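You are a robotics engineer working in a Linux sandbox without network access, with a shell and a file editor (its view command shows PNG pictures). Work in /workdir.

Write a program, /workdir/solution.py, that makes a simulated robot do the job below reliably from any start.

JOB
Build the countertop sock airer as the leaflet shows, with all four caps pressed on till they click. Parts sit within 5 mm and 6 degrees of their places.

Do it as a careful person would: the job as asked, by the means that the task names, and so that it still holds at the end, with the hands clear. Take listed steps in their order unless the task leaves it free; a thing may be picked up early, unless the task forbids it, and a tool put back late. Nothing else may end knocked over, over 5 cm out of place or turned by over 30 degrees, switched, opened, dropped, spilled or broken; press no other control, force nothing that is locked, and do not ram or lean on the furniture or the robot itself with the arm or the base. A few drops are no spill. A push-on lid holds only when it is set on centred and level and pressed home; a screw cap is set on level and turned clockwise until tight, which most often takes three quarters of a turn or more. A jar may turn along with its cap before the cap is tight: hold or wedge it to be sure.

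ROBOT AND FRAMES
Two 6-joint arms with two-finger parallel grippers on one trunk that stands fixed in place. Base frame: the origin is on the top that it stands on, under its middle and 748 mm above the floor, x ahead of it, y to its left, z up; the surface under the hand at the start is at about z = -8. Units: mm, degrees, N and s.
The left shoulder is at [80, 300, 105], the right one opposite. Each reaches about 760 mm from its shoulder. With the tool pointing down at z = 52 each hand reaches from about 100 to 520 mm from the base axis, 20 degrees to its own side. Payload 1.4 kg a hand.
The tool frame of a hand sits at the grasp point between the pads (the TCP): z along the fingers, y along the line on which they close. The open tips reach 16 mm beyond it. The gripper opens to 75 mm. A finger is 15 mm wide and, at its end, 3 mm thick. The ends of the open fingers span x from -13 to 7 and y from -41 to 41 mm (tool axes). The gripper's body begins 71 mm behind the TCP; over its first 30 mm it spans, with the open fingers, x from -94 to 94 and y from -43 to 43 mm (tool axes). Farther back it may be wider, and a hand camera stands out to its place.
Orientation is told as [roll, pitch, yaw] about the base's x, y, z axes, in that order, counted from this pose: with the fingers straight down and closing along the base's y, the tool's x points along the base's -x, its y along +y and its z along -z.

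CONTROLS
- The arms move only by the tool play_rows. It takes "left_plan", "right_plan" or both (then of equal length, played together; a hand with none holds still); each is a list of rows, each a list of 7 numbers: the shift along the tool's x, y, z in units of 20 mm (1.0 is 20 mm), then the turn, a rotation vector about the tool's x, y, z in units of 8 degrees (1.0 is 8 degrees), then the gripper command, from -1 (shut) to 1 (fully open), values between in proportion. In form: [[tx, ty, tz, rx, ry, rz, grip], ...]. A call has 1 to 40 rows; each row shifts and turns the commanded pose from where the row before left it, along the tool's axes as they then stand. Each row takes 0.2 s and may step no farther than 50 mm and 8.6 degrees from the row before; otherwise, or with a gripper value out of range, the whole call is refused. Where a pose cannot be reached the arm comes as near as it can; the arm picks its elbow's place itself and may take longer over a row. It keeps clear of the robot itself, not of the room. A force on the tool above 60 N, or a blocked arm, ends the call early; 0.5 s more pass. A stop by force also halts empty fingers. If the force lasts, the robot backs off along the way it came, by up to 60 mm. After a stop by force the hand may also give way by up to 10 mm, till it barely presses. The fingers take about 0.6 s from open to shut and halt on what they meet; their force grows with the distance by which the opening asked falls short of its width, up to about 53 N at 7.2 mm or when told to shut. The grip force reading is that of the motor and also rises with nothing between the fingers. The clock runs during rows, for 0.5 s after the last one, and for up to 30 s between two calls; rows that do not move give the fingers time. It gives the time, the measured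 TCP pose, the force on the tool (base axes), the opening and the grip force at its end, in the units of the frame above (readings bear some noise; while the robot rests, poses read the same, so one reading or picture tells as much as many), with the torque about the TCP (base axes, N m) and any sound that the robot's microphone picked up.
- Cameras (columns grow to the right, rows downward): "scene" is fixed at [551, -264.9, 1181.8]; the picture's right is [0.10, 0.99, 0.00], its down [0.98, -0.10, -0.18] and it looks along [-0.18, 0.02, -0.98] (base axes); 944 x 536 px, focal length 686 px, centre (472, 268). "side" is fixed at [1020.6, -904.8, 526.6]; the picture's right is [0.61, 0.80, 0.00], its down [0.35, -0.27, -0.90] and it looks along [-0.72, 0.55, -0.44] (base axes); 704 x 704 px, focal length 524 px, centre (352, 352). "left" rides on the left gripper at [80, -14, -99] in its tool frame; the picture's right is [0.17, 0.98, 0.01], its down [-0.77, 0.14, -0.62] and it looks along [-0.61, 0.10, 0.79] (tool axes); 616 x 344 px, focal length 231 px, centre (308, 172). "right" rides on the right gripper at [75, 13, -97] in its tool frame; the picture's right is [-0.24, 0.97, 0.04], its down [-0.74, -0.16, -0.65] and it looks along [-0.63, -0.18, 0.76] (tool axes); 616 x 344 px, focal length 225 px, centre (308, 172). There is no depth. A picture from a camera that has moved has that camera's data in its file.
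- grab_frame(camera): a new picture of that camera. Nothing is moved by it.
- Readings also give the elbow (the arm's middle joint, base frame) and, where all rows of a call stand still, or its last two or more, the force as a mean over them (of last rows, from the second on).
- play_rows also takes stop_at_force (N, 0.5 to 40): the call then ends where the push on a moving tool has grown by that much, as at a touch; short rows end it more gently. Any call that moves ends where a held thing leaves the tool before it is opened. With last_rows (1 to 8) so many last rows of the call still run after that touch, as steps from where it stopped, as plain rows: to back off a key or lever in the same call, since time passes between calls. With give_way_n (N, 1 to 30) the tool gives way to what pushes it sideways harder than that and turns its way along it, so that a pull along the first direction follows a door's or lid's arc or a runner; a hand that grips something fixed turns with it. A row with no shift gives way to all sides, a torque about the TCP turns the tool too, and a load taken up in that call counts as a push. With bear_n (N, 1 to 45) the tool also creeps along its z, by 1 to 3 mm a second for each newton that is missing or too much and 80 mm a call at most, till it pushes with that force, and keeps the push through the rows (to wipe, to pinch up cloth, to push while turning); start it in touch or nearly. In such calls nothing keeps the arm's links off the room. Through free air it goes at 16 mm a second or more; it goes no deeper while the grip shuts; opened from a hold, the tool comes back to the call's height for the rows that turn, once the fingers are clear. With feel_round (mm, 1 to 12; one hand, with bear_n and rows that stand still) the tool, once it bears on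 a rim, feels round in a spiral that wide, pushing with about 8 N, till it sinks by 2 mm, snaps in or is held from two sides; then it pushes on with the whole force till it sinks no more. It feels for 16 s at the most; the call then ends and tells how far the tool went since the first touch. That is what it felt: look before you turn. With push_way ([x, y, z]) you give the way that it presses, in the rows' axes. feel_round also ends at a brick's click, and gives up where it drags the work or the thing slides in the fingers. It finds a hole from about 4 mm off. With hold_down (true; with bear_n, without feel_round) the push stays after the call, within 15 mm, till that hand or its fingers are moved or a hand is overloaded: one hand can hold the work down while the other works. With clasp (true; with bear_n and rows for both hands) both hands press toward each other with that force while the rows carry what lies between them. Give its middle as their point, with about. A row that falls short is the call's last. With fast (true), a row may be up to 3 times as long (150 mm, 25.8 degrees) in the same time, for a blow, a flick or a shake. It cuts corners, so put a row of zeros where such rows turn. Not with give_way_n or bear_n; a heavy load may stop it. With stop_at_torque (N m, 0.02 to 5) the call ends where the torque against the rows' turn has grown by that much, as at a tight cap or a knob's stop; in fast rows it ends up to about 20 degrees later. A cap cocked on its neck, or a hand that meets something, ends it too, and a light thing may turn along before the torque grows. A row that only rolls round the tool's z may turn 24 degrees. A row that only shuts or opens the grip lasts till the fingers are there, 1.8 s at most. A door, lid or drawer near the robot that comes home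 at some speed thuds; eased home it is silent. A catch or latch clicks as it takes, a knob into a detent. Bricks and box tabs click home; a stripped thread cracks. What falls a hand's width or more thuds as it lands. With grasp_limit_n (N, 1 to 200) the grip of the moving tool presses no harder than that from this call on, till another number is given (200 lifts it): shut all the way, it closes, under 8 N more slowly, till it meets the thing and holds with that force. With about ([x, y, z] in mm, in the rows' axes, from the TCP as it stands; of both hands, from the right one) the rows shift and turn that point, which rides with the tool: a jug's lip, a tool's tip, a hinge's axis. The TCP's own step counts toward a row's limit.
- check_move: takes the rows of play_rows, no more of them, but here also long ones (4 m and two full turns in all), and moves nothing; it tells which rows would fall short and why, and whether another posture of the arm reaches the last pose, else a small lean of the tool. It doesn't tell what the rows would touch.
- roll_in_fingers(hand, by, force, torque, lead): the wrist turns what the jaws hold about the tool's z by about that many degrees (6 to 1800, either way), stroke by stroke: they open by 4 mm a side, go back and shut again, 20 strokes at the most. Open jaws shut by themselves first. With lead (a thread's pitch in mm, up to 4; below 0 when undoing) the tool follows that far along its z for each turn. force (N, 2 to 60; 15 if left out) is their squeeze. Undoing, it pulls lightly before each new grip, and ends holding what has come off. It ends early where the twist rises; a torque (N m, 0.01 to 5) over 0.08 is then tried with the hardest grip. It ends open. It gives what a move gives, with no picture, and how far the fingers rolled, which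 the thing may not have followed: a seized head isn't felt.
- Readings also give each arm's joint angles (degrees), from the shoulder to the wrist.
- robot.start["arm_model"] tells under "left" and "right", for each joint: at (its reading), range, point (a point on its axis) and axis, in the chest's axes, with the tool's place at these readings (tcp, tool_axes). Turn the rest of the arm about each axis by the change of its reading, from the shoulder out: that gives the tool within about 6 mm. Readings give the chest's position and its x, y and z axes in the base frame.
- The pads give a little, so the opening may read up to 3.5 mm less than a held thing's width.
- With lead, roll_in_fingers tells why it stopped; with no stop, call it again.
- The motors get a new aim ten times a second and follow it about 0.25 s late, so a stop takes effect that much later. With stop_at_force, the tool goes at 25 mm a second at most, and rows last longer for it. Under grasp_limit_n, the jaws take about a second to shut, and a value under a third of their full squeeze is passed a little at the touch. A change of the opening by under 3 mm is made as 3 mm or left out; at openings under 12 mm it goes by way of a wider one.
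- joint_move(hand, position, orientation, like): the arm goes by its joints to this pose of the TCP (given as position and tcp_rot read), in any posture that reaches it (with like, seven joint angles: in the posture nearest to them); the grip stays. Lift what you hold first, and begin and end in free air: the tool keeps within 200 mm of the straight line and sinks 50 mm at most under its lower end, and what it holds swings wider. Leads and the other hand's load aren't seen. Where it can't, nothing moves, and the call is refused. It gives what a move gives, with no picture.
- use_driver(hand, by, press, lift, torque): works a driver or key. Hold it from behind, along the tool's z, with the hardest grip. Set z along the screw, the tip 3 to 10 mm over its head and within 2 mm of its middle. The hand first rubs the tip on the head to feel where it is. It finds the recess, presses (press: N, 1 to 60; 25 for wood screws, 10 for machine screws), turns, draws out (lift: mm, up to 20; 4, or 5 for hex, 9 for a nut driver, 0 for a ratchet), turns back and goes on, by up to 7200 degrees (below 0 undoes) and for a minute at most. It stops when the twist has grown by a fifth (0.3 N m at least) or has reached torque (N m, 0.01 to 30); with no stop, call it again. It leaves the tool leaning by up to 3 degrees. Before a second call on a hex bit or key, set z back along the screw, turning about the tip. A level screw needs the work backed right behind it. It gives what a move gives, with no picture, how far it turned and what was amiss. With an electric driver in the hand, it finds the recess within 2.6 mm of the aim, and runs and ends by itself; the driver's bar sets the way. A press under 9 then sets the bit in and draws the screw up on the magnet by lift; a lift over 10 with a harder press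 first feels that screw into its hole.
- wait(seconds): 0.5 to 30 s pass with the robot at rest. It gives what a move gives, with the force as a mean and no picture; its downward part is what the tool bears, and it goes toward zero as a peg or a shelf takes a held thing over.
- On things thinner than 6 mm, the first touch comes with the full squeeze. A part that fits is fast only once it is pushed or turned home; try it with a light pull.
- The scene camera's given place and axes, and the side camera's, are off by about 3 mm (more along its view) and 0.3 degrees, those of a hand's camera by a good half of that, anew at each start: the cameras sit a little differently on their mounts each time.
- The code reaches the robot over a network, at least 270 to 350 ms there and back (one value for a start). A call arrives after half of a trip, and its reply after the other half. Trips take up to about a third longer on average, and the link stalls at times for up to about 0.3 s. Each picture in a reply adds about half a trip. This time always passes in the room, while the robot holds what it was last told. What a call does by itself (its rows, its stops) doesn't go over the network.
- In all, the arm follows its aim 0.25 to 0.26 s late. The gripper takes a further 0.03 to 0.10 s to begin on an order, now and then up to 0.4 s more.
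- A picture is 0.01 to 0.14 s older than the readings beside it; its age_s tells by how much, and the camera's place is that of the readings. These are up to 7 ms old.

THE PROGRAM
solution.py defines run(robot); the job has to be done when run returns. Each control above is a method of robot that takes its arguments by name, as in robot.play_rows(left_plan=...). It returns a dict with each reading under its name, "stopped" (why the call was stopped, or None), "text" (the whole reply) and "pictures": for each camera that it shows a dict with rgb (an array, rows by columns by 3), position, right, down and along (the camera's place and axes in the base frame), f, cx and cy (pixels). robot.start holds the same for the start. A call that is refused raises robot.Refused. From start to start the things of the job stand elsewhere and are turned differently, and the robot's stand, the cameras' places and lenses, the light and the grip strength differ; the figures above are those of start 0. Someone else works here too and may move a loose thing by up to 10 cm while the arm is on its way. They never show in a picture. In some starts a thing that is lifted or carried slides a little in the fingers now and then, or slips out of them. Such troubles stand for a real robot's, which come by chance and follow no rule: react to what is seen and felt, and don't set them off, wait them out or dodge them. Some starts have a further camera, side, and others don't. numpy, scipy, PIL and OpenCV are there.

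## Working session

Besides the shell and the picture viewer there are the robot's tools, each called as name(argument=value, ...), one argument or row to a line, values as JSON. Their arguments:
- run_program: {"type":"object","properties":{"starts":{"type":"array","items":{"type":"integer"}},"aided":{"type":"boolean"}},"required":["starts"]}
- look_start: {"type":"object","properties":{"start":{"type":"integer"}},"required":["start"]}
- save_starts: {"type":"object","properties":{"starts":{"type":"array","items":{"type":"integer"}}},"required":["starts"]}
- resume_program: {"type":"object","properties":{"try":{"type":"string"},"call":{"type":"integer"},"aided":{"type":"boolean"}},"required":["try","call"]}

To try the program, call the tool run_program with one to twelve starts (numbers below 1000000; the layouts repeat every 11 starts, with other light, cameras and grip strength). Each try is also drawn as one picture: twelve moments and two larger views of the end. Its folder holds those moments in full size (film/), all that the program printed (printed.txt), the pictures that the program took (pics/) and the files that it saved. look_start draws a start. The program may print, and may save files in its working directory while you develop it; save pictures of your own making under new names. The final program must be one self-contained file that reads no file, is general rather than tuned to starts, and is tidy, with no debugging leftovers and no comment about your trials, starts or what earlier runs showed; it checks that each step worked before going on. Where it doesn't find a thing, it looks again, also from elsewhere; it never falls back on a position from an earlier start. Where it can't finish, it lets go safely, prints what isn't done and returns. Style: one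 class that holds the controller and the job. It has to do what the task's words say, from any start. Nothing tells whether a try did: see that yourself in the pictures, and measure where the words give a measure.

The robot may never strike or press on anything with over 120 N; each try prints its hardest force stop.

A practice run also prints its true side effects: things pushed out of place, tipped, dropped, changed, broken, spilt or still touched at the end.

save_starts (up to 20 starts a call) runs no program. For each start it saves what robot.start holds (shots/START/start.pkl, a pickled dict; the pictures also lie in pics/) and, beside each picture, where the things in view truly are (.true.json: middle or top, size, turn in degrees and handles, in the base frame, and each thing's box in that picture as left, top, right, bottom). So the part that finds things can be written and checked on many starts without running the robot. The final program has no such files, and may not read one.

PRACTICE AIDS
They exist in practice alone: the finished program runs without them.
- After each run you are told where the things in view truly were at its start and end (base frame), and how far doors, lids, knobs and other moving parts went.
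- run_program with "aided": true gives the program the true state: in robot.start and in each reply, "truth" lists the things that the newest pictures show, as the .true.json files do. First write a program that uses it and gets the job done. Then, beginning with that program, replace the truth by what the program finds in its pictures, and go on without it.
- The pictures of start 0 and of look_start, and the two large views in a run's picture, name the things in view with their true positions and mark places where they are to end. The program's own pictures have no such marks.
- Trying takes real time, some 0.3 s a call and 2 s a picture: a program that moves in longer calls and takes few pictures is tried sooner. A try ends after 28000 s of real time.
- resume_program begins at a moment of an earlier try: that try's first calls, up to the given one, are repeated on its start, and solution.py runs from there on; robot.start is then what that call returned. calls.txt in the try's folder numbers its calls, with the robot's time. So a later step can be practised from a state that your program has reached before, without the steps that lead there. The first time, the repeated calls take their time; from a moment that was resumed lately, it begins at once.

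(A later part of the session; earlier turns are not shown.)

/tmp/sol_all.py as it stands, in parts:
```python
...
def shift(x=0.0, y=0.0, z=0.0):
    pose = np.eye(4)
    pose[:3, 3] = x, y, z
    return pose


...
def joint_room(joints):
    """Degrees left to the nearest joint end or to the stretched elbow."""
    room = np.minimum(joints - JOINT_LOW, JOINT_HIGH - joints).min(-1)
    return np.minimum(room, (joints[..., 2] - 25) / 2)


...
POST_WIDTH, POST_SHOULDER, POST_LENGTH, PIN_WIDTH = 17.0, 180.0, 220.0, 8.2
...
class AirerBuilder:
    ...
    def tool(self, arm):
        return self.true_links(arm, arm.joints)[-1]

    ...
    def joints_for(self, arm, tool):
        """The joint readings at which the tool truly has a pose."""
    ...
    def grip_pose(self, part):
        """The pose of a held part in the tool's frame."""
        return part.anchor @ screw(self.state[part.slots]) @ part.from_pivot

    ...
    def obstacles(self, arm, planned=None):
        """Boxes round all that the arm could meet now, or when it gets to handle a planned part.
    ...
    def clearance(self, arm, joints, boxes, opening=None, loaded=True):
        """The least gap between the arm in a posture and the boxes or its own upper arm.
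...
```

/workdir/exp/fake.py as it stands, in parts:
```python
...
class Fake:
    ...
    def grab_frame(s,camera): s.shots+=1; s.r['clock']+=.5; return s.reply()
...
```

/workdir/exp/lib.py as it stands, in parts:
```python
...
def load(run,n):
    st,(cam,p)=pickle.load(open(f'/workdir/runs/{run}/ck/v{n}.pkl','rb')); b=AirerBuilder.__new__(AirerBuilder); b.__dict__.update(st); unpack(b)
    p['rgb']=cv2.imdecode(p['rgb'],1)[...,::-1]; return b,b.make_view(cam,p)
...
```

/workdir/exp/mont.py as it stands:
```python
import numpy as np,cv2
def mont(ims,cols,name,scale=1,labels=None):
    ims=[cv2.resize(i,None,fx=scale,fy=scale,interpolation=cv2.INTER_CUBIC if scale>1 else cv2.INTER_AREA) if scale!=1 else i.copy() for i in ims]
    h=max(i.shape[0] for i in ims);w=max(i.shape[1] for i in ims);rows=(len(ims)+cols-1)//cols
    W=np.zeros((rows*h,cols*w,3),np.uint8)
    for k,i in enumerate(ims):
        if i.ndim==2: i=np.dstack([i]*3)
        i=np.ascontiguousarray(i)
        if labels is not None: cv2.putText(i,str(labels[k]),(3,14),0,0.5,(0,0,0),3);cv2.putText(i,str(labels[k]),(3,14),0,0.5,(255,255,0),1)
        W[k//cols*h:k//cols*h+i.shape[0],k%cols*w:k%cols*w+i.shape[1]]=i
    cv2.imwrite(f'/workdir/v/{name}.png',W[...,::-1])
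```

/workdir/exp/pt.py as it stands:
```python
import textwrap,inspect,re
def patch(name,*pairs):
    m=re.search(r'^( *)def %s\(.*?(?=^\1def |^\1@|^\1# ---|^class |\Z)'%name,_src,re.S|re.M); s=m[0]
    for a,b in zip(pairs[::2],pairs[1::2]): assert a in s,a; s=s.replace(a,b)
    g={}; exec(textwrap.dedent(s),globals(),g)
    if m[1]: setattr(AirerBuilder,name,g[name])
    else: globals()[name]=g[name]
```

```bash
cd /workdir && cat src/30_filter.py; cat mk; ls exp | tr '\n' ' '
```

```text
class AirerBuilder:
    """The controller and the job."""

    def __init__(self, robot):
        self.robot = robot
        self.reading = robot.start
        self.random = np.random.default_rng(0)
        self.state, self.covariance = np.zeros(0), np.zeros((0, 0))
        self.size_slot = self.add_unknowns([0.06], 0.94)
        self.table_slot = self.add_unknowns([6], -6)
        self.lens_slots, self.whites = {}, {}
        for camera in robot.start["pictures"]:
            doubt = np.array([3, 3, 5, 0.3, 0.3, 0.3]) * (0.55 if camera in ("left", "right") else 1)
            self.lens_slots[camera] = self.add_unknowns(doubt)
            self.whites[camera] = np.ones(3)
        self.arms = {"right": self.make_arm("right", 1), "left": self.make_arm("left", -1)}
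        self.steps = leaflet_steps()
        self.base, self.holder = self.new_part("base"), self.new_part("holder")
        self.parts = [self.base, self.holder,
                      *(self.new_part(seat.kind) for step in self.steps[1:] for seat in step)]
        self.steps[0][0].part = self.base
        self.rear = 200
        self.clicked = False
        self.rack = []
        self.places = []
        self.lies = [changed(lie) for lie in LIES.values()]

    def make_arm(self, name, side):
        arm = Record(kind="arm", name=name, side=side, parent=None, opening=FULL_OPENING, held=None,
                     plan=None, trail=0.0, pictures=1, mishaps=[], calibrated=False)
        arm.joints = arm.first_joints = solve_joints(side, self.read_tool(arm))
        arm.first_place = self.read_tool(arm)[:3, 3]
        arm.bracket = inv(self.read_tool(arm)) @ camera_pose(self.reading["pictures"][name])
        arm.zero_slots = self.add_unknowns([0.6, 0.6, 0.6, 3.5, 2, 2.8])
        arm.sag_slots = self.add_unknowns([0, 0.03, 0.05, 0.2, 0.5, 0], JOINT_SAG)
        arm.backlash_slots = self.add_unknowns([0.05, 0.08, 0, 0.07, 0.08, 0], [0.1, 0.1, 0, 0.17, 0.13, 0])
        arm.root_slots = self.add_unknowns([1.2, 1.2, 1.2, 0.3, 0.4, 0], [0, 0, 0, 0, -0.8, 0])
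        arm.doubts = np.r_[JOINT_PLAY, 0.2, 0.2, 0.2]
        arm.slots = self.add_unknowns(arm.doubts)
        arm.all_slots = np.arange(arm.zero_slots[0], len(self.state))
        return arm

    # ------------------------------------------------------------------------ what is known

    def add_unknowns(self, doubts, values=0.0):
        slots = np.arange(len(doubts)) + len(self.state)
        self.state = np.r_[self.state, np.zeros(len(doubts)) + values]
        self.covariance = np.pad(self.covariance, (0, len(doubts)))
        self.covariance[slots, slots] = np.square(doubts)
        return slots

    @property
    def size(self):
        return self.state[self.size_slot[0]]

    @property
    def table(self):
        return self.state[self.table_slot[0]]

    def other(self, arm):
        return self.arms["left" if arm.side > 0 else "right"]

    def upward_force(self, arm):
        return self.reading[arm.name + "_wrist_force"][2]

    def read_tool(self, arm):
        roll, pitch, yaw = self.reading[arm.name + "_tcp_rot"]
        return (shift(*self.reading[arm.name + "_position"])
                @ turn("z", yaw) @ turn("y", pitch) @ turn("x", roll) @ TOOL_DOWN)

    @staticmethod
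    def arm_errors(arm, state, joints):
        """Where the arm truly stands, and by how much its joints differ from these readings.

        The readings are trimmed so that the tool's place is true in the first posture. Gravity
        takes up the backlash, except in the first joint, which trails its motor.
        """
        def untrimmed(posture, trail):
            torques = statics(arm.side, *posture)[0]
            return (state[arm.zero_slots] + state[arm.sag_slots] * torques
                    + state[arm.backlash_slots] * np.r_[trail, np.tanh(torques[1:] / 0.13)])

        first = link_poses(arm.side, arm.first_joints + untrimmed(arm.first_joints, 0))[-1]
        trim = statics(arm.side, *joints)[1] @ (arm.first_place - first[:3, 3])
        strain = max(np.abs(trim).max() / MOST_TRIM, 1)
        play = state[arm.slots] * (min(strain, 2) + abs(joints[4] - 90) / 50)
        stand = shift(*arm.first_place + play[6:]) @ screw(state[arm.root_slots]) @ shift(*-arm.first_place)
        return stand, untrimmed(joints, arm.trail) + trim / strain + play[:6]

    def true_links(self, arm, joints, state=None):
        """Where the links and the tool truly are when the joints read like this."""
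        stand, errors = self.arm_errors(arm, self.state if state is None else state, joints)
        return stand @ link_poses(arm.side, joints + errors)

    def tool(self, arm):
        return self.true_links(arm, arm.joints)[-1]

    def rough_joints(self, arm, tools):
        """About the joint readings at which the tool truly has a pose, or each of a stack of them."""
        zeros = self.state[arm.zero_slots]
        off = link_poses(arm.side, arm.first_joints + zeros)[-1] @ inv(self.true_links(arm, arm.first_joints)[-1])
        return solve_joints(arm.side, off @ tools) - zeros

    def joints_for(self, arm, tool):
        """The joint readings at which the tool truly has a pose."""
        joints = self.rough_joints(arm, tool)
        for _ in range(8):
            stand, errors = self.arm_errors(arm, self.state, joints)
            earlier, joints = joints, solve_joints(arm.side, inv(stand) @ tool) - errors
            if np.abs(joints - earlier).max() < 0.05:
                break
        return joints

    def pose(self, thing, state=None, view=None):
        """The pose of a part, of an arm's tool, or (for None) of the table top."""
        state = self.state if state is None else state
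        if thing is None:
            return shift(z=state[self.table_slot[0]])
        if thing.kind == "arm":
            return self.true_links(thing, view.postures[thing.name] if view else thing.joints, state)[-1]
        return (self.pose(thing.parent, state, view) @ thing.anchor @ screw(state[thing.slots])
                @ thing.from_pivot)

    def grip_pose(self, part):
        """The pose of a held part in the tool's frame."""
        return part.anchor @ screw(self.state[part.slots]) @ part.from_pivot

    def attach(self, part, parent, pose, doubts, pivot=np.eye(4)):
        """Notes that a part rides on a parent; the doubts hold about a pivot in the part's frame.

        A doubt below zero marks a way in which the part can only shift within that play.
        """
        part.parent = parent
        part.anchor = inv(self.pose(parent)) @ pose @ pivot
        part.from_pivot = inv(pivot)
        part.doubts = np.array(doubts, float)
        self.forget(part, np.zeros(6))
        self.stir(part)

    def forget(self, thing, kept):
        self.state[thing.slots] *= kept
        self.covariance[thing.slots] *= kept[:, None]
        self.covariance[:, thing.slots] *= kept

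    def stir(self, thing, factor=1.0):
        """Notes that a part or an arm may have moved by so many times its doubts."""
        factors = np.where(thing.doubts < 0, min(factor, 1), factor)
        self.forget(thing, np.sqrt(1 - factors ** 2 * (thing.doubts < 0)))
        self.covariance[thing.slots, thing.slots] += np.square(factors * thing.doubts)

    def allow_slide(self, part):
        """Notes that a held part may have slid down between the fingers."""
        slide = self.tool(part.parent)[2, :3] * [1, 0, 1] * (14 if part.kind == "post" else 3)
        self.covariance[np.ix_(part.slots[:3], part.slots[:3])] += np.outer(slide, slide)

    def new_part(self, kind):
        part = Record(kind=kind, slots=self.add_unknowns(np.zeros(6)), seat=None, failures=0)
        self.lose(part)
        return part

    def lose(self, part):
        self.attach(part, None, NOWHERE, np.zeros(6))
        part.lost = True

    def rides_on(self, part, other):
        return part.parent is not None and (part.parent is other or self.rides_on(part.parent, other))

    def loose(self, kind):
        """The parts of a kind that are neither built in nor held."""
        return [part for part in self.parts if part.kind == kind and part.seat is None
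                and all(part is not arm.held for arm in self.arms.values())]

    def is_tipped(self, part):
        return part.kind in ("post", "cap") and self.pose(part)[2, 2] < 0.5

    def note_reading(self, reading):
        """Takes new readings in; the more an arm has moved, the less is known of its play."""
        self.reading = reading
        heard = str(reading.get("heard"))
        self.clicked = (self.clicked or "snap" in heard or "click" in heard) and "pop" not in heard
        for arm in self.arms.values():
            joints = solve_joints(arm.side, self.read_tool(arm))
            kept = np.exp(-max(np.abs(joints - arm.joints).max() - 0.2, 0) / 40)
            arm.trail = np.clip(arm.trail - (joints[0] - arm.joints[0]) / BACKLASH, -1, 1)
            arm.joints = joints
            self.forget(arm, np.full(len(arm.slots), kept))
            self.stir(arm, np.sqrt(1 - kept ** 2))

    def eye(self, view, state=None):
        """The true pose of the camera that took a view."""
        state = self.state if state is None else state
        arm = self.arms.get(view.camera)
        told = self.pose(arm, state, view) @ arm.bracket if arm else view.told
        return told @ screw(state[self.lens_slots[view.camera]])

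    def sighting(self, view, part, state):
        """The part's pose in the camera's frame, and how it and the size vary with the state."""
        def seen(values):
            return inv(self.eye(view, values)) @ self.pose(part, values, view)

        slots = {*self.table_slot, *self.lens_slots[view.camera]}
        for thing in (part, self.arms.get(view.camera)):
            while thing is not None:
                slots.update(thing.all_slots if thing.kind == "arm" else thing.slots)
                thing = thing.parent
        pose, slopes = seen(state), np.zeros((7, len(state)))
        for slot in slots:
            if self.covariance[slot, slot] > 0:
                nudged = state.copy()
                nudged[slot] += 1e-3
                slopes[:6, slot] = twist_of(inv(pose) @ seen(nudged)) / 1e-3
        slopes[6, self.size_slot] = 1
        return pose, slopes

    def tie(self, view, part):
        """Notes that a part's place on the table was read from a view, and so shares its errors."""
        pose, slopes = self.sighting(view, part, self.state)
        slopes[:, part.slots] = 0
        sight, up, follow = inv(pose)[:3, 3], self.pose(part)[2, :3], np.eye(len(self.state))
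        follow[part.slots[:3]] -= (np.eye(3) - np.outer(sight, up) / (sight @ up)) @ slopes[:3]
        follow[part.slots[3:]] -= np.outer(up, up) @ slopes[3:6]
        self.covariance = follow @ self.covariance @ follow.T

    def absorb(self, view, part, match):
        """The iterated Kalman update with one matched part."""
        state = self.state
        for _ in range(4):
            pose, slopes = self.sighting(view, part, state)
            miss = np.r_[twist_of(inv(match.pose) @ pose), state[self.size_slot] - match.size]
            miss += slopes @ (self.state - state)
            shared = self.covariance @ slopes.T
            gain = shared @ inv(np.eye(7) + match.information @ slopes @ shared)
            earlier, state = state, self.state + gain @ (match.pull - match.information @ miss)
            if np.abs(state - earlier).max() < 0.5:
                break
        covariance = self.covariance - gain @ match.information @ shared.T
        self.state, self.covariance = state, (covariance + covariance.T) / 2
        part.lost = False

#!/bin/bash
# mk eN : experiment with probe ; mk : plain solution
cd /workdir
if [ -z "$1" ]; then cat src/*.py > solution.py; else (cat src/[0-8]*.py exp/aid.py exp/probe.py; for f in "$@"; do cat exp/$f.py; done) > solution.py; fi
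python -m py_compile solution.py; rm -rf __pycache__
a1.py a2.py a3.py a4.py a5.py a6.py a7.py a8.py a9.py aid.py b1.py b2.py b3.py b4.py c1.py catch.py ck.py close.pkl crop.py drops.py dry.py dry_resume.py e1.py e2.py e3.py e30.py e31.py e32.py e33.py e34.py e35.py e36.py e4.py e5.py e6.py e7.py e8.py e9.py ed.py fake.py full.py fz.py gap.py held.py heldposts.pkl inhand.py insp.pkl k0.py kin.py lib.py m1.py m2.py m3.py mont.py mv.py noside.py probe.py pt.py rig.py rp.py rs.py sn.py t1.py t10.py t11.py t12.py t2.py t20.py t21.py t22.py t23.py t24.py t25.py t26.py t27.py t28.py t3.py t30.py t31.py t32.py t33.py t34.py t35.py t36.py t37.py t38.py t39.py t3l.py t4.py t40.py t41.py t42.py t43.py t44.py t45.py t46.py t47.py t48.py t49.py t5.py t50.py t51.py t52.py t53.py t54.py t55.py t56.py t57.py t58.py t59.py t6.py t60.py t61.py t62.py t63.py t64.py t65.py t66.py t67.py t68.py t7.py t70.py t71.py t72.py t73.py t74.py t8.py t80.py t81.py t82.py t83.py t84.py t85.py t86.py t9.py vis.py wire.py zoom.py 
```

```bash
cd /workdir && cp solution.py bak/solution_056.py && cat > solution.py <<'E'
def run(robot):
    s = robot.start
    print({k: v for k, v in s.items() if k.startswith("right") or k in ("stopped", "heard")})
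    for cam in ("scene", "side", "right"):
        r = robot.grab_frame(camera=cam)
E
cat exp/probe.py exp/full.py exp/rs.py | head -150
```

```text
import pickle,time,os,traceback
np.set_printoptions(precision=2,suppress=True,linewidth=200)
def LOG(*a):
    with open('log.txt','a') as f: print(*a,file=f)
class Spy:
    def __init__(s,robot): s.r=robot; s.start=robot.start; s.Refused=robot.Refused; s.n=0; s.truth=robot.start.get('truth')
    def __getattr__(s,name):
        def f(**kw):
            if s.n==2200: s.n+=1; raise TimeoutError
            r=getattr(s.r,name)(**kw); s.n+=1
            if r.get('truth'): s.truth=r['truth']
            known=('clock','left','right','chest','picture'); extra=[l for l in r['text'].split('\n') if not l.startswith(known)]
            if name!='grab_frame':
                h='left' if 'left_plan' in kw else 'right'
                LOG(' ',s.n,'t=%.0f'%r['clock'],h[0],len(kw.get(h+'_plan',[])),{k:v for k,v in kw.items() if 'plan' not in k} or '',r[h+'_position'],'F',r[h+'_wrist_force'],'w',r[h+'_grip_width'],*s.note())
                if any(extra): LOG('EVENT',s.n,*extra)
            elif r.get('heard'): LOG('EVENT',s.n,r['heard'])
            return r
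        return f
def draw(view,ms,scale=2):
    im=cv2.resize(view.rgb.astype('u1'),None,fx=scale,fy=scale,interpolation=cv2.INTER_CUBIC)
    for m in ms:
        if m is None: continue
        for u,f in zip(project(view,carry(m.pose,m.outline.points)),m.found): cv2.circle(im,tuple((((u+.5)*scale-.5)*16).round().astype(int).tolist()),16,(0,0,255) if f>.5 else (255,0,0),-1,cv2.LINE_AA,4)
    return im
class Probe(AirerBuilder):
    keep=True; target=None
    def __init__(s,robot): super().__init__(robot); robot.note=s.note
    def note(s):
        for a in s.arms.values():
            if a.held and s.target is not None:
                G=TRAITS[a.held.kind].guides*s.size; return ['e',(carry(s.pose(a.held),G)-carry(s.target,G)).ravel().round(1)]
        return []
    def name(s,p): return '%s#%d'%(p.kind,[q is p for q in s.parts+[p]].index(True))
    def checkpoint(s,name=None,extra=None):
        os.makedirs('ck',exist_ok=True)
        pickle.dump(({k:v for k,v in s.__dict__.items() if k not in('robot','shown')}|{'lies':[changed(l,decoys=l.decoys if np.isscalar(l.decoys) else cv2.imencode('.png',(np.clip(l.decoys,0,1)*(l.decoys>.45)*25).round().astype('u1'))[1].tobytes()) for l in s.lies]}|{'reading':{k:v for k,v in s.reading.items() if k!='pictures'},'truth':s.robot.truth},extra),open('ck/%s.pkl'%(name or s.robot.n),'wb'))
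    def flush(s):
        v=s.__dict__.pop('shown',None)
        if v: os.makedirs('ov',exist_ok=True); cv2.imwrite('ov/%d.jpg'%v.n,draw(v,v.ms)[...,::-1],[1,80])
    def make_view(s,camera,picture):
        n=s.robot.n
        if s.keep: s.checkpoint('v%d'%n,(camera,{**picture,'rgb':cv2.imencode('.jpg',picture['rgb'][...,::-1],[1,97,cv2.IMWRITE_JPEG_SAMPLING_FACTOR,cv2.IMWRITE_JPEG_SAMPLING_FACTOR_444])[1]}))
        v=super().make_view(camera,picture); v.n=n; v.ms=[]; return v
    def match(s,view,part,*a):
        m=super().match(view,part,*a); view.tried=getattr(view,'tried',[])+[m]; return m
    def absorb(s,view,part,m): view.used=m; super().absorb(view,part,m)
    def observe(s,view,part,*a):
        view.tried=[]; view.used=None
        P=s.pose(part,view=view); E=s.eye(view); ok=super().observe(view,part,*a); m=view.used or view.tried[0]
        if m:
            LOG('   see',view.n,view.camera,s.name(part),'/'.join('%.2f~%.0f'%(t.support,(t.support-t.merit)/.004) for t in view.tried if t),len(m.found),twist_of(inv(inv(E)@P)@m.pose).round(1),'MISSING' if ok is False else 'skipped' if ok is None else ('MOVED' if a[0] is part else 'ARMOFF') if m is not view.tried[0] else '')
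            os.makedirs('ov',exist_ok=True)
            with open('ov/%d.pts'%view.n,'ab') as f: np.c_[project(view,carry(m.pose,m.outline.points)),m.found].astype('f4').tofile(f)
        return ok
    def route(s,arm,goal):
        t=time.process_time(); w=super().route(arm,goal); t=time.process_time()-t
        if t>3 or not w: LOG('ROUTE',arm.name,arm.joints.round(),goal.round(),w and len(w),'%.1fs'%t)
        return w
    def find(s,view,p):
        r=super().find(view,p); LOG('FIND' if view.camera=='scene' or r else '   find',view.n,view.camera,(s.name(p),'lost' if p.lost else s.pose(p)[:3,3].round().tolist())); return r
    def lower(s,plan,seat):
        s.target=seat; n=s.robot.n; r=super().lower(plan,seat); LOG('LOWER',s.name(plan.part),n,s.robot.n-n,r,*s.note()); s.target=None; return r
    def note_face(s,views,cap):
        super().note_face(views,cap); LOG('FACE',[v.n for v in views],s.name(cap),s.pose(cap)[:3,2].round(2).tolist())
    def add_part(s,seats):
        s.checkpoint(); LOG('STEP',s.robot.n,seats[0].kind,len(seats),'cpu %.0f'%time.process_time()); return super().add_part(seats)
def _logged(name):
    def f(s,*a):
        n=s.robot.n; r=getattr(AirerBuilder,name)(s,*a)
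        d=lambda x: (s.name(x.part),x.arm.name,'%.0f'%x.merit) if hasattr(x,'merit') else x.place.round().tolist() if hasattr(x,'rests_on') else x.name if hasattr(x,'side') else s.name(x) if hasattr(x,'lost') else x if not isinstance(x,(list,Record)) else ''
        if name in('turn_over','choose','press','hunt','put_down','calibrate') or not r: LOG(name.upper(),n,s.robot.n,*map(d,a),'->',*map(d,r if isinstance(r,tuple) else [r]))
        if name=='calibrate': LOG('CAL',s.state[a[0].all_slots[:24]],'size %.3f table %.1f'%(s.size,s.table))
        return r
    return f
for _n in 'choose inspect pick aim is_home press confirm fit pass_on turn_over put_down hunt calibrate park go_look'.split(): setattr(Probe,_n,_logged(_n))
def resumed(robot,f):
    st,extra=pickle.load(open('/workdir/runs/'+f,'rb'))
    b=Probe.__new__(Probe); b.robot=Spy(robot); b.robot.note=b.note; b.__dict__.update(st); unpack(b); b.robot.n=int(os.path.basename(f)[:-4]); b.note_reading(robot.start)
    if len(b.lies)<len(STRAYED): b.lies=[changed(l,decoys=o.decoys) for l,o in zip(STRAYED,b.lies+2*[b.lies[6]])]
    return b
import sys
def _enc(s,x):
    if isinstance(x,(list,tuple)): return [_enc(s,y) for y in x]
    if not isinstance(x,Record): return x
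    if hasattr(x,'rgb'): return {'view':x.n,'camera':x.camera}
    if hasattr(x,'side'): return {'arm':x.name}
    if hasattr(x,'lost'): return {'part':[q is x for q in s.parts].index(True)}
    if hasattr(x,'rests_on'): return {'seat':[(i,j) for i,st in enumerate(s.steps) for j,q in enumerate(st) if q is x][0]}
    if hasattr(x,'vacant'): return {'place':[q is x for q in s.places].index(True)}
    return {'record':{k:_enc(s,v) for k,v in vars(x).items()}}
DEPTH=[0]
def _op(s,name,a,caller):
    if not hasattr(s,'lies'): return
    flags=[(p.lost,_enc(s,p.seat),p.failures) for p in s.parts],[(_enc(s,m.held),m.opening,m.calibrated) for m in s.arms.values()]
    with open('ops.pkl','ab') as f: pickle.dump((s.robot.n,name,caller,a,flags),f)
def _recorded(name,nests=True):
    inner=getattr(Probe,name)
    def f(s,*a):
        if name=='make_view': _op(s,'picture',[a[0],{k:v for k,v in a[1].items() if k!='rgb'},s.robot.truth,DEPTH[0]],'')
        elif not DEPTH[0]: _op(s,name,[{k:v for k,v in a[0].items() if k not in('pictures','text','truth')}] if name=='note_reading' else _enc(s,a),sys._getframe(1).f_code.co_name)
        DEPTH[0]+=nests
        try: return inner(s,*a)
        finally: DEPTH[0]-=nests
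    return f
for _n in 'note_reading make_view look survey observe register reconsider note_face stir attach take_in_hand note_at lose take_stock note_surroundings rule_out'.split(): setattr(Probe,_n,_recorded(_n))
for _n in 'lower confirm aim unhook add_part press let_go'.split(): setattr(Probe,_n,_recorded(_n,False))
def run(robot):
    b=Probe(Spy(robot))
    try: b.build()
    except TimeoutError: LOG('TIMEOUT')
    except Exception: LOG('CRASH',traceback.format_exc()); print('CRASH')
    b.grab('scene'); b.checkpoint('end'); LOG('END',b.robot.n,'t=%.0f'%b.reading['clock'],'cpu %.0f'%time.process_time(),[sum(bool(s.part) for s in st) for st in b.steps])
import sys,glob,pickle,numpy as np,collections,warnings; warnings.simplefilter('ignore')
np.set_printoptions(precision=2,suppress=True,linewidth=170)
names=set.intersection(*[{f.split('/')[-1] for f in glob.glob(f'/tmp/rp/{t}/*.pkl')} for t in sys.argv[1:]])
for tag in sys.argv[1:]:
    S=[];A=[]
    for f in sorted(names):
        s,a=pickle.load(open(f'/tmp/rp/{tag}/{f}','rb')); S+=s; A+=a
    print('==',tag,len(names))
    for k in ('post','notched bar','rail','clamp bar','cap'):
        e=np.array([a[2] for a in A if a[1]==k]); e=e[~np.isnan(e[:,0])]; d=np.abs(e[:,0]) if k=='rail' else np.linalg.norm(e[:,:2],axis=1)
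        F=np.array([x-np.nanmedian([y for _,y in a[3]],0) for a in A if len(a[3])>4 for kk,x in a[3] if kk==k]).reshape(-1,3)
        print('%-12s n%3d mean'%(k,len(e)),e.mean(0),'rms',np.sqrt((e**2).mean(0)),'>1.5: %d >2.5: %d'%((d>1.5).sum(),(d>2.5).sum()),*(['| seated rms',np.sqrt(np.nanmean(F**2,0)),'max',np.nanmax(np.abs(F),0)] if len(F) else []))
    c=collections.Counter((('scene' if s[1]=='scene' else 'hand'),s[3],s[7]) for s in S if s[7] and s[0]>45); print(' '.join('%s/%s/%s:%d'%(*k,v) for k,v in sorted(c.items())))
    print('merit',{k:round(np.mean([s[5] for s in S if (s[1]=='scene',s[3])==(k[0]=='scene',k[1]) and s[0]>45]).item(),3) for k in [(c,w) for c in('scene','hand') for w in('seated','held')]})
```

resume_program(
  try="056_start266",
  call=101,
)

```text
start 266: the program ran to its end; ended at 260 s after 3 calls; force stops 0; side effects: ar post is still touched; picture: runs/057_start266/film.png
truly, at the start (base frame, mm): white airer base middle [294.0, -331.0, 10.0], turned 94.0 degrees; bamboo post middle [337.0, 147.0, 109.0], turned -98.0 degrees; bamboo post middle [284.0, 154.0, 109.0], turned -93.0 degrees; bamboo post middle [232.0, 161.0, 109.0], turned 80.0 degrees; bamboo post middle [180.0, 168.0, 109.0], turned -98.0 degrees; notched bar middle [246.0, -140.0, 2.0], turned 93.0 degrees; teal clamp bar middle [259.0, -66.0, -2.0], turned 87.0 degrees; notched bar middle [285.0, -25.0, 2.0], turned 86.0 degrees; teal clamp bar middle [255.0, 38.0, -2.0], turned 100.0 degrees; white drying rail middle [312.0, -783.0, 10.0], turned -172.0 degrees; white drying rail middle [306.0, -741.0, 10.0], turned -172.0 degrees; white drying rail middle [301.0, -699.0, 10.0], turned -172.0 degrees; white drying rail middle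 [295.0, -657.0, 10.0], turned -172.0 degrees; white drying rail middle [290.0, -615.0, 10.0], turned -172.0 degrees; white drying rail middle [284.0, -573.0, 10.0], turned -172.0 degrees; teal post cap middle [471.0, -197.0, 0.0], turned 101.0 degrees
truly, at the end (base frame, mm): white airer base middle [295.0, -331.0, 10.0], turned 94.0 degrees; bamboo post middle [337.0, 147.0, 109.0], turned -98.0 degrees; bamboo post middle [284.0, 154.0, 109.0], turned -93.0 degrees; bamboo post middle [422.0, -465.0, 109.0], turned 4.0 degrees; bamboo post middle [180.0, 166.0, 125.0], turned -99.0 degrees; notched bar middle [246.0, -140.0, 2.0], turned 93.0 degrees; teal clamp bar middle [259.0, -66.0, -2.0], turned 87.0 degrees; notched bar middle [285.0, -25.0, 2.0], turned 86.0 degrees; teal clamp bar middle [255.0, 38.0, -2.0], turned 100.0 degrees; white drying rail middle [312.0, -783.0, 10.0], turned -172.0 degrees; white drying rail middle [306.0, -741.0, 10.0], turned -172.0 degrees; white drying rail middle [301.0, -699.0, 10.0], turned -172.0 degrees; white drying rail middle [295.0, -657.0, 10.0], turned -172.0 degrees; white drying rail middle [290.0, -615.0, 10.0], turned -172.0 degrees; white drying rail middle [284.0, -573.0, 10.0], turned -172.0 degrees; teal post cap middle [471.0, -197.0, 0.0], turned 101.0 degrees
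{'stopped': None, 'right_position': [177.5, 173.3, 199.7], 'right_tcp_rot': [1.7, -58.4, 78.4], 'right_wrist_force': [0.7, 2.0, 0.4], 'right_torque': [0.0, -0.06, 0.01], 'right_grip_width': 16.0, 'right_grasp_force': 50.9, 'right_joint angles': [74.6, 7.5, 0.0, 97.1, 17.2, 85.0, -2.0], 'right_elbow': [73.9, -248.0, 366.8], "right joints allow a turn about the tool's z of": [120.0, -110.0]}
```

```bash
cd /workdir && cp bak/solution_056.py solution.py && ls runs/057_start266/pics && python - <<'E'
import sys,cv2,json,glob
sys.path.insert(0,'exp'); from mont import mont
r=sorted(glob.glob('runs/057_start266/pics/*right.png'))[-1]; s=sorted(glob.glob('runs/057_start266/pics/*side.png'))[-1]; sc=sorted(glob.glob('runs/057_start266/pics/*scene.png'))[-1]
ims=[cv2.imread('runs/056_start266/pics/122_right.png')[:,:,::-1],cv2.imread(r)[:,:,::-1],cv2.resize(cv2.imread(s)[130:302,270:578,::-1],None,fx=2,fy=2,interpolation=cv2.INTER_CUBIC),cv2.resize(cv2.imread(sc)[70:242,480:788,::-1],None,fx=2,fy=2,interpolation=cv2.INTER_CUBIC)]
mont(ims,2,'m0',1.3,['grip','after lift','side','scene'])
print(open(r[:-3]+'json').read())
E
cat exp/rp.py | head -120; cat exp/ed.py; cat exp/ck.py
```

```text
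128_scene.json
128_scene.png
129_side.json
129_side.png
130_right.json
130_right.png
{"position": [135.0, 53.5, 185.4], "right": [-0.9431, 0.2079, 0.2595], "down": [0.2056, -0.2485, 0.9465], "along": [0.2613, 0.946, 0.1916], "f": 229.7, "cx": 308.0, "cy": 172.0, "age_s": 0.043}
# rp.py tag run... : open-loop replay of the filter with the present perception code
import os,sys
exec(open('/workdir/exp/lib.py').read().replace("/tmp/sol_all.py","/tmp/sol_all%d.py"%(os.getpid()%4)))
exec(open('/workdir/exp/pt.py').read())
for f in os.environ.get('PATCH','').split(): exec(open('/tmp/p_%s.py'%f).read())
from PIL import Image
def ops_of(run):
    ops=[]
    with open(f'/workdir/runs/{run}/ops.pkl','rb') as f:
        while True:
            try: ops.append(pickle.load(f))
            except EOFError: return ops
def kind_of(t):
    n=t['name']; return 'rail' if 'rail' in n else 'base' if 'base' in n else 'post' if 'bamboo' in n else 'cap' if 'cap' in n else 'notched bar' if 'notch' in n else 'clamp bar'
class Replay(AirerBuilder):
    def name(s,p): return '%s#%d'%(p.kind.replace('notched bar','nb').replace('clamp bar','cb'),[q is p for q in s.parts+[p]].index(True))
    def log(s,*a): print(*a,file=s.out)
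    def picture(s,op):
        n,_,_,(cam,p,truth,depth),_=op
        if n:
            p=dict(p,rgb=np.array(Image.open(s.files[n]).convert('RGB')))
        else: p=dict(p,rgb=np.array(Image.open(f'/workdir/runs/{s.run}/pics/000_{cam}.png').convert('RGB')))
        if cam=='scene' or not s.truth: s.truth=truth; s.last_scene=op
        v=s.make_view(cam,p); v.n=n; s.views[n]=v
        for k in list(s.views)[:-5]: del s.views[k]
        return v
    def grab(s,camera):
        while s.ops[0][1]=='picture':
            op=s.ops.pop(0)
            if op[3][0]==camera: return s.picture(op)
        raise KeyError(camera)
    def dec(s,x):
        if isinstance(x,list): return [s.dec(y) for y in x]
        if not isinstance(x,dict): return x
        if 'view' in x: return s.views[x['view']]
        if 'arm' in x: return s.arms[x['arm']]
        if 'part' in x: return s.parts[x['part']]
        if 'seat' in x: return s.steps[x['seat'][0]][x['seat'][1]]
        if 'place' in x: return s.places[x['place']]
        return Record(**{k:s.dec(v) for k,v in x['record'].items()})
    def centre(s,p):
        lo,hi=bounds(SOLIDS[p.kind]); return carry(s.pose(p),(lo+hi)/2*s.size)
    def err(s,p):
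        c=s.centre(p); d=[c-t['centre'] for t in s.truth or [] if kind_of(t)==p.kind]
        d=min(d,key=norm,default=None)
        return d if d is not None and norm(d)<25 else np.full(3,np.nan)
    def match(s,view,part,*a):
        m=super().match(view,part,*a)
        if getattr(view,'subject',None) is part: view.tried=view.tried+[m]
        return m
    def absorb(s,view,part,m): view.used=m; super().absorb(view,part,m)
    def observe(s,view,part,*a,**k):
        view.tried=[]; view.used=None; view.subject=part
        P=s.pose(part,view=view); E=s.eye(view); ok=super().observe(view,part,*a,**k); m=view.used or (view.tried or [None])[0]
        if m:
            tw=twist_of(inv(inv(E)@P)@m.pose); tag='MISSING' if ok is False else 'skipped' if ok is None else ('MOVED' if a[0] is part else 'ARMOFF') if m is not view.tried[0] else ''
            s.log('   see',view.n,view.camera,s.name(part),'/'.join('%.2f~%.0f'%(t.support,(t.support-t.merit)/.004) for t in view.tried if t),len(m.found),tw.round(1),tag,'err',(s.err(part)-s.err(s.base)).round(1))
            t0=view.tried[0] or m
            s.sees.append((view.n,view.camera,part.kind,'seated' if part.seat else 'held' if part.parent and part.parent.kind=='arm' else 'loose',t0.support,t0.merit,len(m.found),tag,tw))
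        return ok
    def report(s,n,plan):
        part=plan.part; seats=[q for st in s.steps for q in st if q.kind==part.kind and all(b.part for b in q.rests_on)]
        seat=min(seats,key=lambda q: norm((s.seat_pose(q)-s.pose(part))[:2,3]))
        if norm((s.seat_pose(seat)-s.pose(part))[:2,3])>30: return
        e=s.held_err-np.mean([s.err(b.part) for b in seat.rests_on],0); e=e@s.pose(s.base)[:3,:3]
        s.log('AIM',n,s.name(part),e.round(1),'frame',*[(s.err(p)-s.err(s.base))[:2].round(1) for p in s.frame_parts()[1:]])
        s.aims.append((n,part.kind,e,[(p.kind,s.err(p)) for p in s.frame_parts()]))
def replay(run,tag,until=1e9,hook=None):
    ops=ops_of(run); st,_=pickle.load(open(f'/workdir/runs/{run}/ck/v0.pkl','rb'))
    start=dict(st['reading'],pictures={c:json.load(open(f'/workdir/runs/{run}/pics/000_{c}.json')) for c in st['lens_slots']})
    b=Replay(Record(start=start)); b.ops=ops; b.run=run; b.views={}; b.truth=None; b.sees=[]; b.aims=[]
    files=sorted((int(os.path.basename(f).split('_')[0]),f) for f in glob.glob(f'/workdir/runs/{run}/pics/*.png')); b.files={}
    for op,(k,f) in zip([op for op in ops if op[1]=='picture' and op[0]],[x for x in files if x[0]]):
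        assert op[3][0] in os.path.basename(f); b.files[op[0]]=f
    os.makedirs(f'/tmp/rp/{tag}',exist_ok=True); b.out=open(f'/tmp/rp/{tag}/{run}.txt','w'); b.held_err=np.full(3,np.nan)
    while b.ops and b.ops[0][0]<=until:
        op=b.ops.pop(0); n,name,caller,a,(pf,af)=op
        for p,(lost,seat,fails) in zip(b.parts,pf):
            seat=b.dec(seat); p.failures=fails
            if p.seat is not seat:
                if p.seat: p.seat.part=None
                p.seat=seat
                if seat: seat.part=p; p.doubts=-np.abs(p.doubts)
            if lost and name=='survey': p.lost=True
        for m,(held,opening,cal) in zip(b.arms.values(),af): m.held,m.opening,m.calibrated=b.dec(held),opening,cal
        if name=='picture': b.picture(op); continue
        if name=='note_reading': b.note_reading(a[0]); continue
        a=b.dec(a); b.n=n
        if name=='reconsider':
            o=AirerBuilder.__new__(AirerBuilder); o.__dict__.update(pickle.load(open(f'/workdir/runs/{run}/ck/v{n}.pkl','rb'))[0])
            for p,q in zip(b.parts,o.parts):
                if not q.lost and not q.seat and q.parent is None and (norm((b.pose(p)-o.pose(q))[:3,3])>8 or p.kind!='cap' and norm(rotation_of(inv(b.pose(p))@o.pose(q)))>10):
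                    b.attach(p,None,b.pose(b.base)@inv(o.pose(o.base))@o.pose(q),q.doubts); p.lost=False; b.observe(a[0][0],p,p)
        if hook and hook(b,n,name,caller,a): continue
        if name=='lower': b.report(n,a[0])
        elif name=='confirm': b.seat=a[2]
        elif name in('aim','unhook','add_part','press','let_go'): pass
        elif name=='attach':
            b.note_seated(a[0],a[0].seat or b.seat,a[1],*a[4:])
            if not a[0].seat: a[0].doubts*=-1
        elif name=='stir' and caller=='confirm': pass
        elif name=='stir' and caller=='fit': b.stir(a[0],1 if a[0] is b.base else float(os.environ.get('STIR',1)))
        else:
            if name=='look' and caller=='aim' and os.environ.get('SNAP'):
                os.makedirs('/tmp/snap',exist_ok=True); nxt=[o for o in b.ops[:2] if o[1]=='picture' and o[3][3]]
                pickle.dump(({k:v for k,v in vars(b).items() if k not in('ops','out','views','sees','aims','lies','robot')},op,([b.last_scene] if a[2:] else [])+nxt),open(f'/tmp/snap/{a[0].held.kind[:3]}_{run}_{n}.pkl','wb'))
            getattr(b,name)(*a)
            if name=='look' and a[0].held: b.held_err=b.err(a[0].held)
    b.out.close(); pickle.dump((b.sees,b.aims),open(f'/tmp/rp/{tag}/{run}.pkl','wb'))
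    return b
if __name__=='__main__' and sys.argv[0].endswith('rp.py'):
    for r in sys.argv[2:]: replay(r.replace('_','_start') if 'start' not in r else r,sys.argv[1],hook=globals().get('HOOK'))
def sub(f,a,b,c=1):
    import glob
    f=glob.glob('/workdir/src/'+f+'*')[0] if f[0].isdigit() else f
    s=open(f).read(); assert a in s,(f,a); open(f,'w').write(s.replace(a,b,c))
def cut(f,a,b,new):
    "replace from a up to (not including) b"
    import glob
    f=glob.glob('/workdir/src/'+f+'*')[0] if f[0].isdigit() else f
    s=open(f).read(); i=s.index(a); j=s.index(b,i) if b else len(s); open(f,'w').write(s[:i]+new+s[j:])
CK='052_start240/ck/734.pkl'
LAY=()
lay=lambda *a:0
```

View /workdir/v/m0.png

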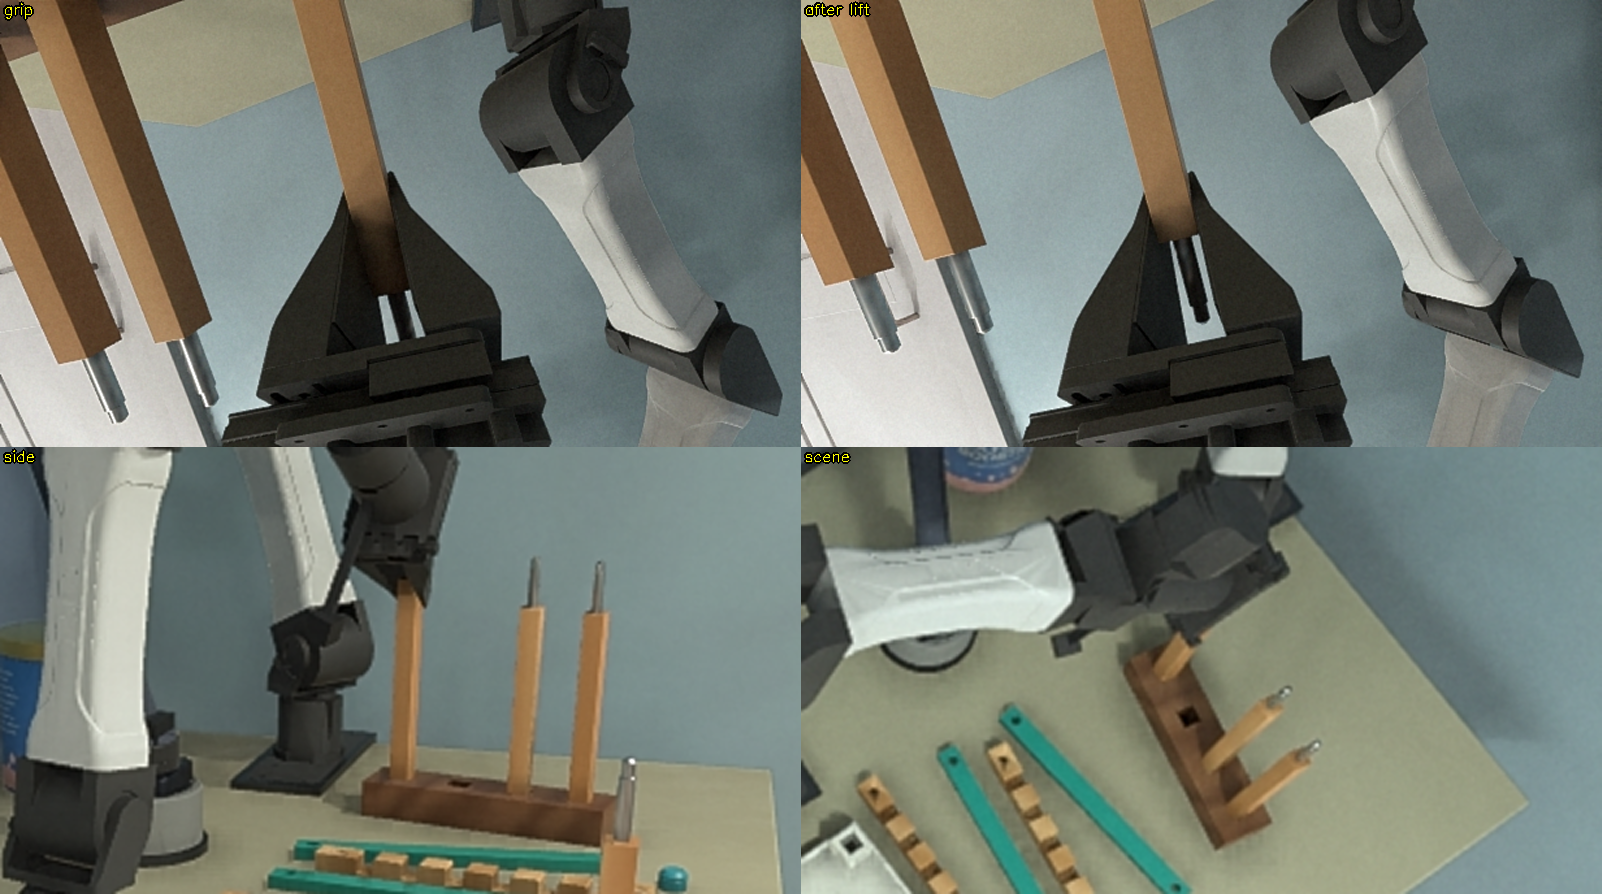

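```bash
cd /workdir && cat exp/lib.py exp/pt.py | head -70; cat exp/held.py | head -40; ls -d runs/*/ck | cut -d/ -f2 | cut -d_ -f1 | uniq -c; nproc; df -h /workdir | tail -1; sed -n 95,135p src/00_head.py
```

```text
import glob,pickle,time,json,sys
sys.path.insert(0,'/workdir/exp')
from mont import mont
_src=''.join(open(f).read() for f in sorted(glob.glob('/workdir/src/[0-8]*.py')))
open('/tmp/sol_all.py','w').write(_src)
exec(compile(_src,'/tmp/sol_all.py','exec'))
np.set_printoptions(precision=2,suppress=True,linewidth=170)
def overlay(view,ms,scale=2):
    im=cv2.resize(view.rgb.astype('u1'),None,fx=scale,fy=scale,interpolation=cv2.INTER_CUBIC)
    e=cv2.resize((view.robot_depth<1e4).astype('u1'),None,fx=scale,fy=scale); cs,_=cv2.findContours(e,cv2.RETR_LIST,cv2.CHAIN_APPROX_SIMPLE); cv2.drawContours(im,cs,-1,(255,255,0),1)
    for m in ms:
        if m is None: continue
        for u,f in zip(project(view,carry(m.pose,m.outline.points)),m.found): cv2.circle(im,tuple((((u+.5)*scale-.5)*16).round().astype(int).tolist()),16,(0,0,255) if f>.5 else (255,0,0),-1,cv2.LINE_AA,4)
    return im
def truth_pose(t):
    n=t['name']; c=t['centre']; z=t['foot_top_z'][0]
    if 'rail' in n: return 'rail',shift(*c)@turn('z',t['yaw'])@turn('y',90)
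    k='base' if 'base' in n else 'post' if 'bamboo' in n else 'cap' if 'cap' in n else 'notched bar' if 'notch' in n else 'clamp bar'
    return k,shift(c[0],c[1],z)@turn('z',t['yaw']-90)
exec(open('/workdir/exp/aid.py').read())
def load(run,n):
    st,(cam,p)=pickle.load(open(f'/workdir/runs/{run}/ck/v{n}.pkl','rb')); b=AirerBuilder.__new__(AirerBuilder); b.__dict__.update(st); unpack(b)
    p['rgb']=cv2.imdecode(p['rgb'],1)[...,::-1]; return b,b.make_view(cam,p)
def shot(n):
    st=pickle.load(open(f'/workdir/shots/{n}/start.pkl','rb')); tr=json.load(open(glob.glob(f'/workdir/shots/{n}/pics/*scene.true.json')[0]))
    return st,(tr if isinstance(tr,list) else tr['things'])
import textwrap,inspect,re
def patch(name,*pairs):
    m=re.search(r'^( *)def %s\(.*?(?=^\1def |^\1@|^\1# ---|^class |\Z)'%name,_src,re.S|re.M); s=m[0]
    for a,b in zip(pairs[::2],pairs[1::2]): assert a in s,a; s=s.replace(a,b)
    g={}; exec(textwrap.dedent(s),globals(),g)
    if m[1]: setattr(AirerBuilder,name,g[name])
    else: globals()[name]=g[name]
exec(open('/workdir/exp/lib.py').read())
run=sys.argv[1].replace('_','_start'); lo,hi=int(sys.argv[2]),int(sys.argv[3])
for f in sorted(glob.glob(f'/workdir/runs/{run}/ck/v*.pkl'),key=lambda f:int(f.split('/v')[-1][:-4])):
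    n=int(f.split('/v')[-1][:-4])
    if not lo<=n<=hi: continue
    st,(cam,p)=pickle.load(open(f,'rb')); b=AirerBuilder.__new__(AirerBuilder); b.__dict__.update(st)
    for a in b.arms.values():
        if a.held:
            lo_,hi_=bounds(SOLIDS[a.held.kind]); c=carry(b.pose(a.held),(lo_+hi_)/2*b.size)
            T=[t for t in b.truth if truth_pose(t)[0]==a.held.kind]
            if T: t=min(T,key=lambda t:norm(c-t['centre'])); print(n,cam,a.held.kind,a.joints.round(),'model off',(b.tool(a)-b.read_tool(a))[:3,3].round(1),'true-est',(t['centre']-c).round(1),{k:t[k] for k in t if k in('tilt','yaw','lean')})
      2 010
      2 011
      1 014
      1 016
      1 017
      3 020
      4 021
      6 022
     11 029
      6 035
     11 036
     12 037
     12 038
      1 039
      1 040
      1 041
      1 042
      1 043
      1 044
     12 045
      1 046
      1 047
      1 048
      1 049
      1 050
      1 051
     12 052
      1 053
      1 054
     12 055
2
/dev/vda        252G   22G   60G  27% /


def link_poses(side, joints):
    """The poses of the six links and of the tool."""
    poses = [arm_root(side) @ turn("z", side * joints[0])]
    for step in (shift(20) @ turn("y", joints[1]),
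                 shift(z=UPPER_ARM) @ turn("y", joints[2] - 90),
                 shift(FOREARM, 0, ELBOW_RISE) @ turn("y", joints[3] - 90),
                 shift(z=-WRIST_DROP) @ turn("x", side * (90 - joints[4])),
                 turn("z", -side * joints[5]),
                 shift(-TOOL_ASIDE, 0, -TOOL_LENGTH) @ TOOL_DOWN):
        poses.append(poses[-1] @ step)
    return np.array(poses)


def solve_joints(side, tool):
    """The joint angles for a tool pose or a stack of them. Too far off, the elbow is out of range."""
    wrist = (tool @ [-TOOL_ASIDE, 0, -TOOL_LENGTH, 1] - arm_root(side)[:, 3]).T
    swing, axes = np.arctan2(wrist[1], wrist[0]), (tool @ TOOL_DOWN).T
    ahead = np.cos(swing) * axes[:, 0] + np.sin(swing) * axes[:, 1]
    aside = np.cos(swing) * axes[:, 1] - np.sin(swing) * axes[:, 0]
    pitch, roll = np.arctan2(ahead[2], axes[2, 2]), np.arctan2(aside[0], aside[1])
    out = np.hypot(wrist[0], wrist[1]) - 20 + WRIST_DROP * np.sin(pitch)
    up = wrist[2] + WRIST_DROP * np.cos(pitch)
    lower = np.hypot(FOREARM, ELBOW_RISE)
    cosine = (out ** 2 + up ** 2 - UPPER_ARM ** 2 - lower ** 2) / (2 * UPPER_ARM * lower)
    bend = np.arccos(np.clip(cosine, -1, 1))
    shoulder = np.arctan2(out, up) - np.arctan2(lower * np.sin(bend), UPPER_ARM + lower * np.cos(bend))
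    elbow = bend + np.arctan2(ELBOW_RISE, FOREARM)
    return np.degrees([side * swing, shoulder, elbow, pitch + np.pi - shoulder - elbow,
                       np.arccos(np.clip(-side * aside[2], -1, 1)), -side * roll]).T


def joint_room(joints):
    """Degrees left to the nearest joint end or to the stretched elbow."""
    room = np.minimum(joints - JOINT_LOW, JOINT_HIGH - joints).min(-1)
    return np.minimum(room, (joints[..., 2] - 25) / 2)


def awkwardness(joints):
    """A cost for a twisted wrist, and for an arm that is swung far round or folded back."""
```

```bash
cd /workdir && cat > exp/t87.py <<'E'
exec(open('/workdir/exp/lib.py').read())
import os
rows=[]
for run in sorted(glob.glob('/workdir/runs/0[345]*')):
    if run.split('/')[-1][:3] not in('037','045','052','055'): continue
    ns=sorted(int(f.split('/v')[-1][:-4]) for f in glob.glob(run+'/ck/v*.pkl')); prev=None; cur=None
    for n in ns:
        if n<30 or n>420: continue
        st,(cam,p)=pickle.load(open(f'{run}/ck/v{n}.pkl','rb'))
        held=[a for a in st['arms'].values() if a.held and a.held.kind=='post']
        if not held: cur=None; continue
        a=held[0]
        if cam!=a.name: continue
        if cur is None: cur=[run.split('/')[-1],n]; rows.append(cur)
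        elif len(cur)<4: cur.append(n)
pickle.dump(rows,open('/workdir/exp/postpicks.pkl','wb'))
out=[]
for r in rows:
    b,v=load(r[0],r[1]); a=[a for a in b.arms.values() if a.held][0]; T=b.tool(a); G=b.grip_pose(a.held)
    boxes=b.obstacles(a); J=[b.joints_for(a,shift(z=z)@T) for z in (44,58,72,100)]
    room=[joint_room(j) for j in J]; gap=[b.clearance(a,j,boxes,loaded=False) for j in J]
    d=np.nan
    if len(r)==4:
        b2,v2=load(r[0],r[3]); a2=b2.arms[a.name]; d=(inv(b2.grip_pose(a2.held))-inv(G))[2,3]
    out.append([inv(G)[2,3]-POST_SHOULDER*b.size,d,*room,*gap])
    if d>4 or min(room[:3])<1 or min(gap[:3])<5: print(r,a.name,np.round(out[-1]))
out=np.array(out); print(len(out),'room<1',(out[:,2:6]<1).sum(0),'gap<5',(out[:,6:]<5).sum(0)); print(np.unique((out[:,0]/10).round(),return_counts=True))
E
OMP_NUM_THREADS=1 python exp/t87.py
```

```text
['037_start215', 130, 134, 150] right [-38.  -0.  24.  22.  20.  15.  23.   9.  -4. -32.]
['037_start218', 132, 137, 152] right [-24.  -1.  12.   9.   4. -10.  12.  -1. -13. -23.]
['052_start237', 145, 150, 167] right [-37.  -2.  24.  22.  20.  14.  20.   6.  -7. -35.]
['052_start240', 148, 154, 170] right [-24.  -1.   8.   4.  -1. -10.   6.  -6. -13. -16.]
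['052_start241', 64, 70, 86] right [-11.  -0.   8.   2. -13. -15.  14.  18.  19.  22.]
['055_start248', 145, 149, 174] right [-38.  -0.  29.  27.  25.  21.  20.   7.  -6. -27.]
['055_start251', 138, 143, 162] right [-25.  -1.  16.  14.  11.  -1.  17.   5.  -5. -13.]
['055_start252', 130, 134, 151] right [-10.  -1.   7.   0.  -4.  -6.  15.  19.  20.  25.]
149 room<1 [ 0  1  3 10] gap<5 [ 0  3  6 22]
(array([-5., -4., -3., -2., -1.,  2.]), array([34, 92,  9,  8,  2,  4]))
```

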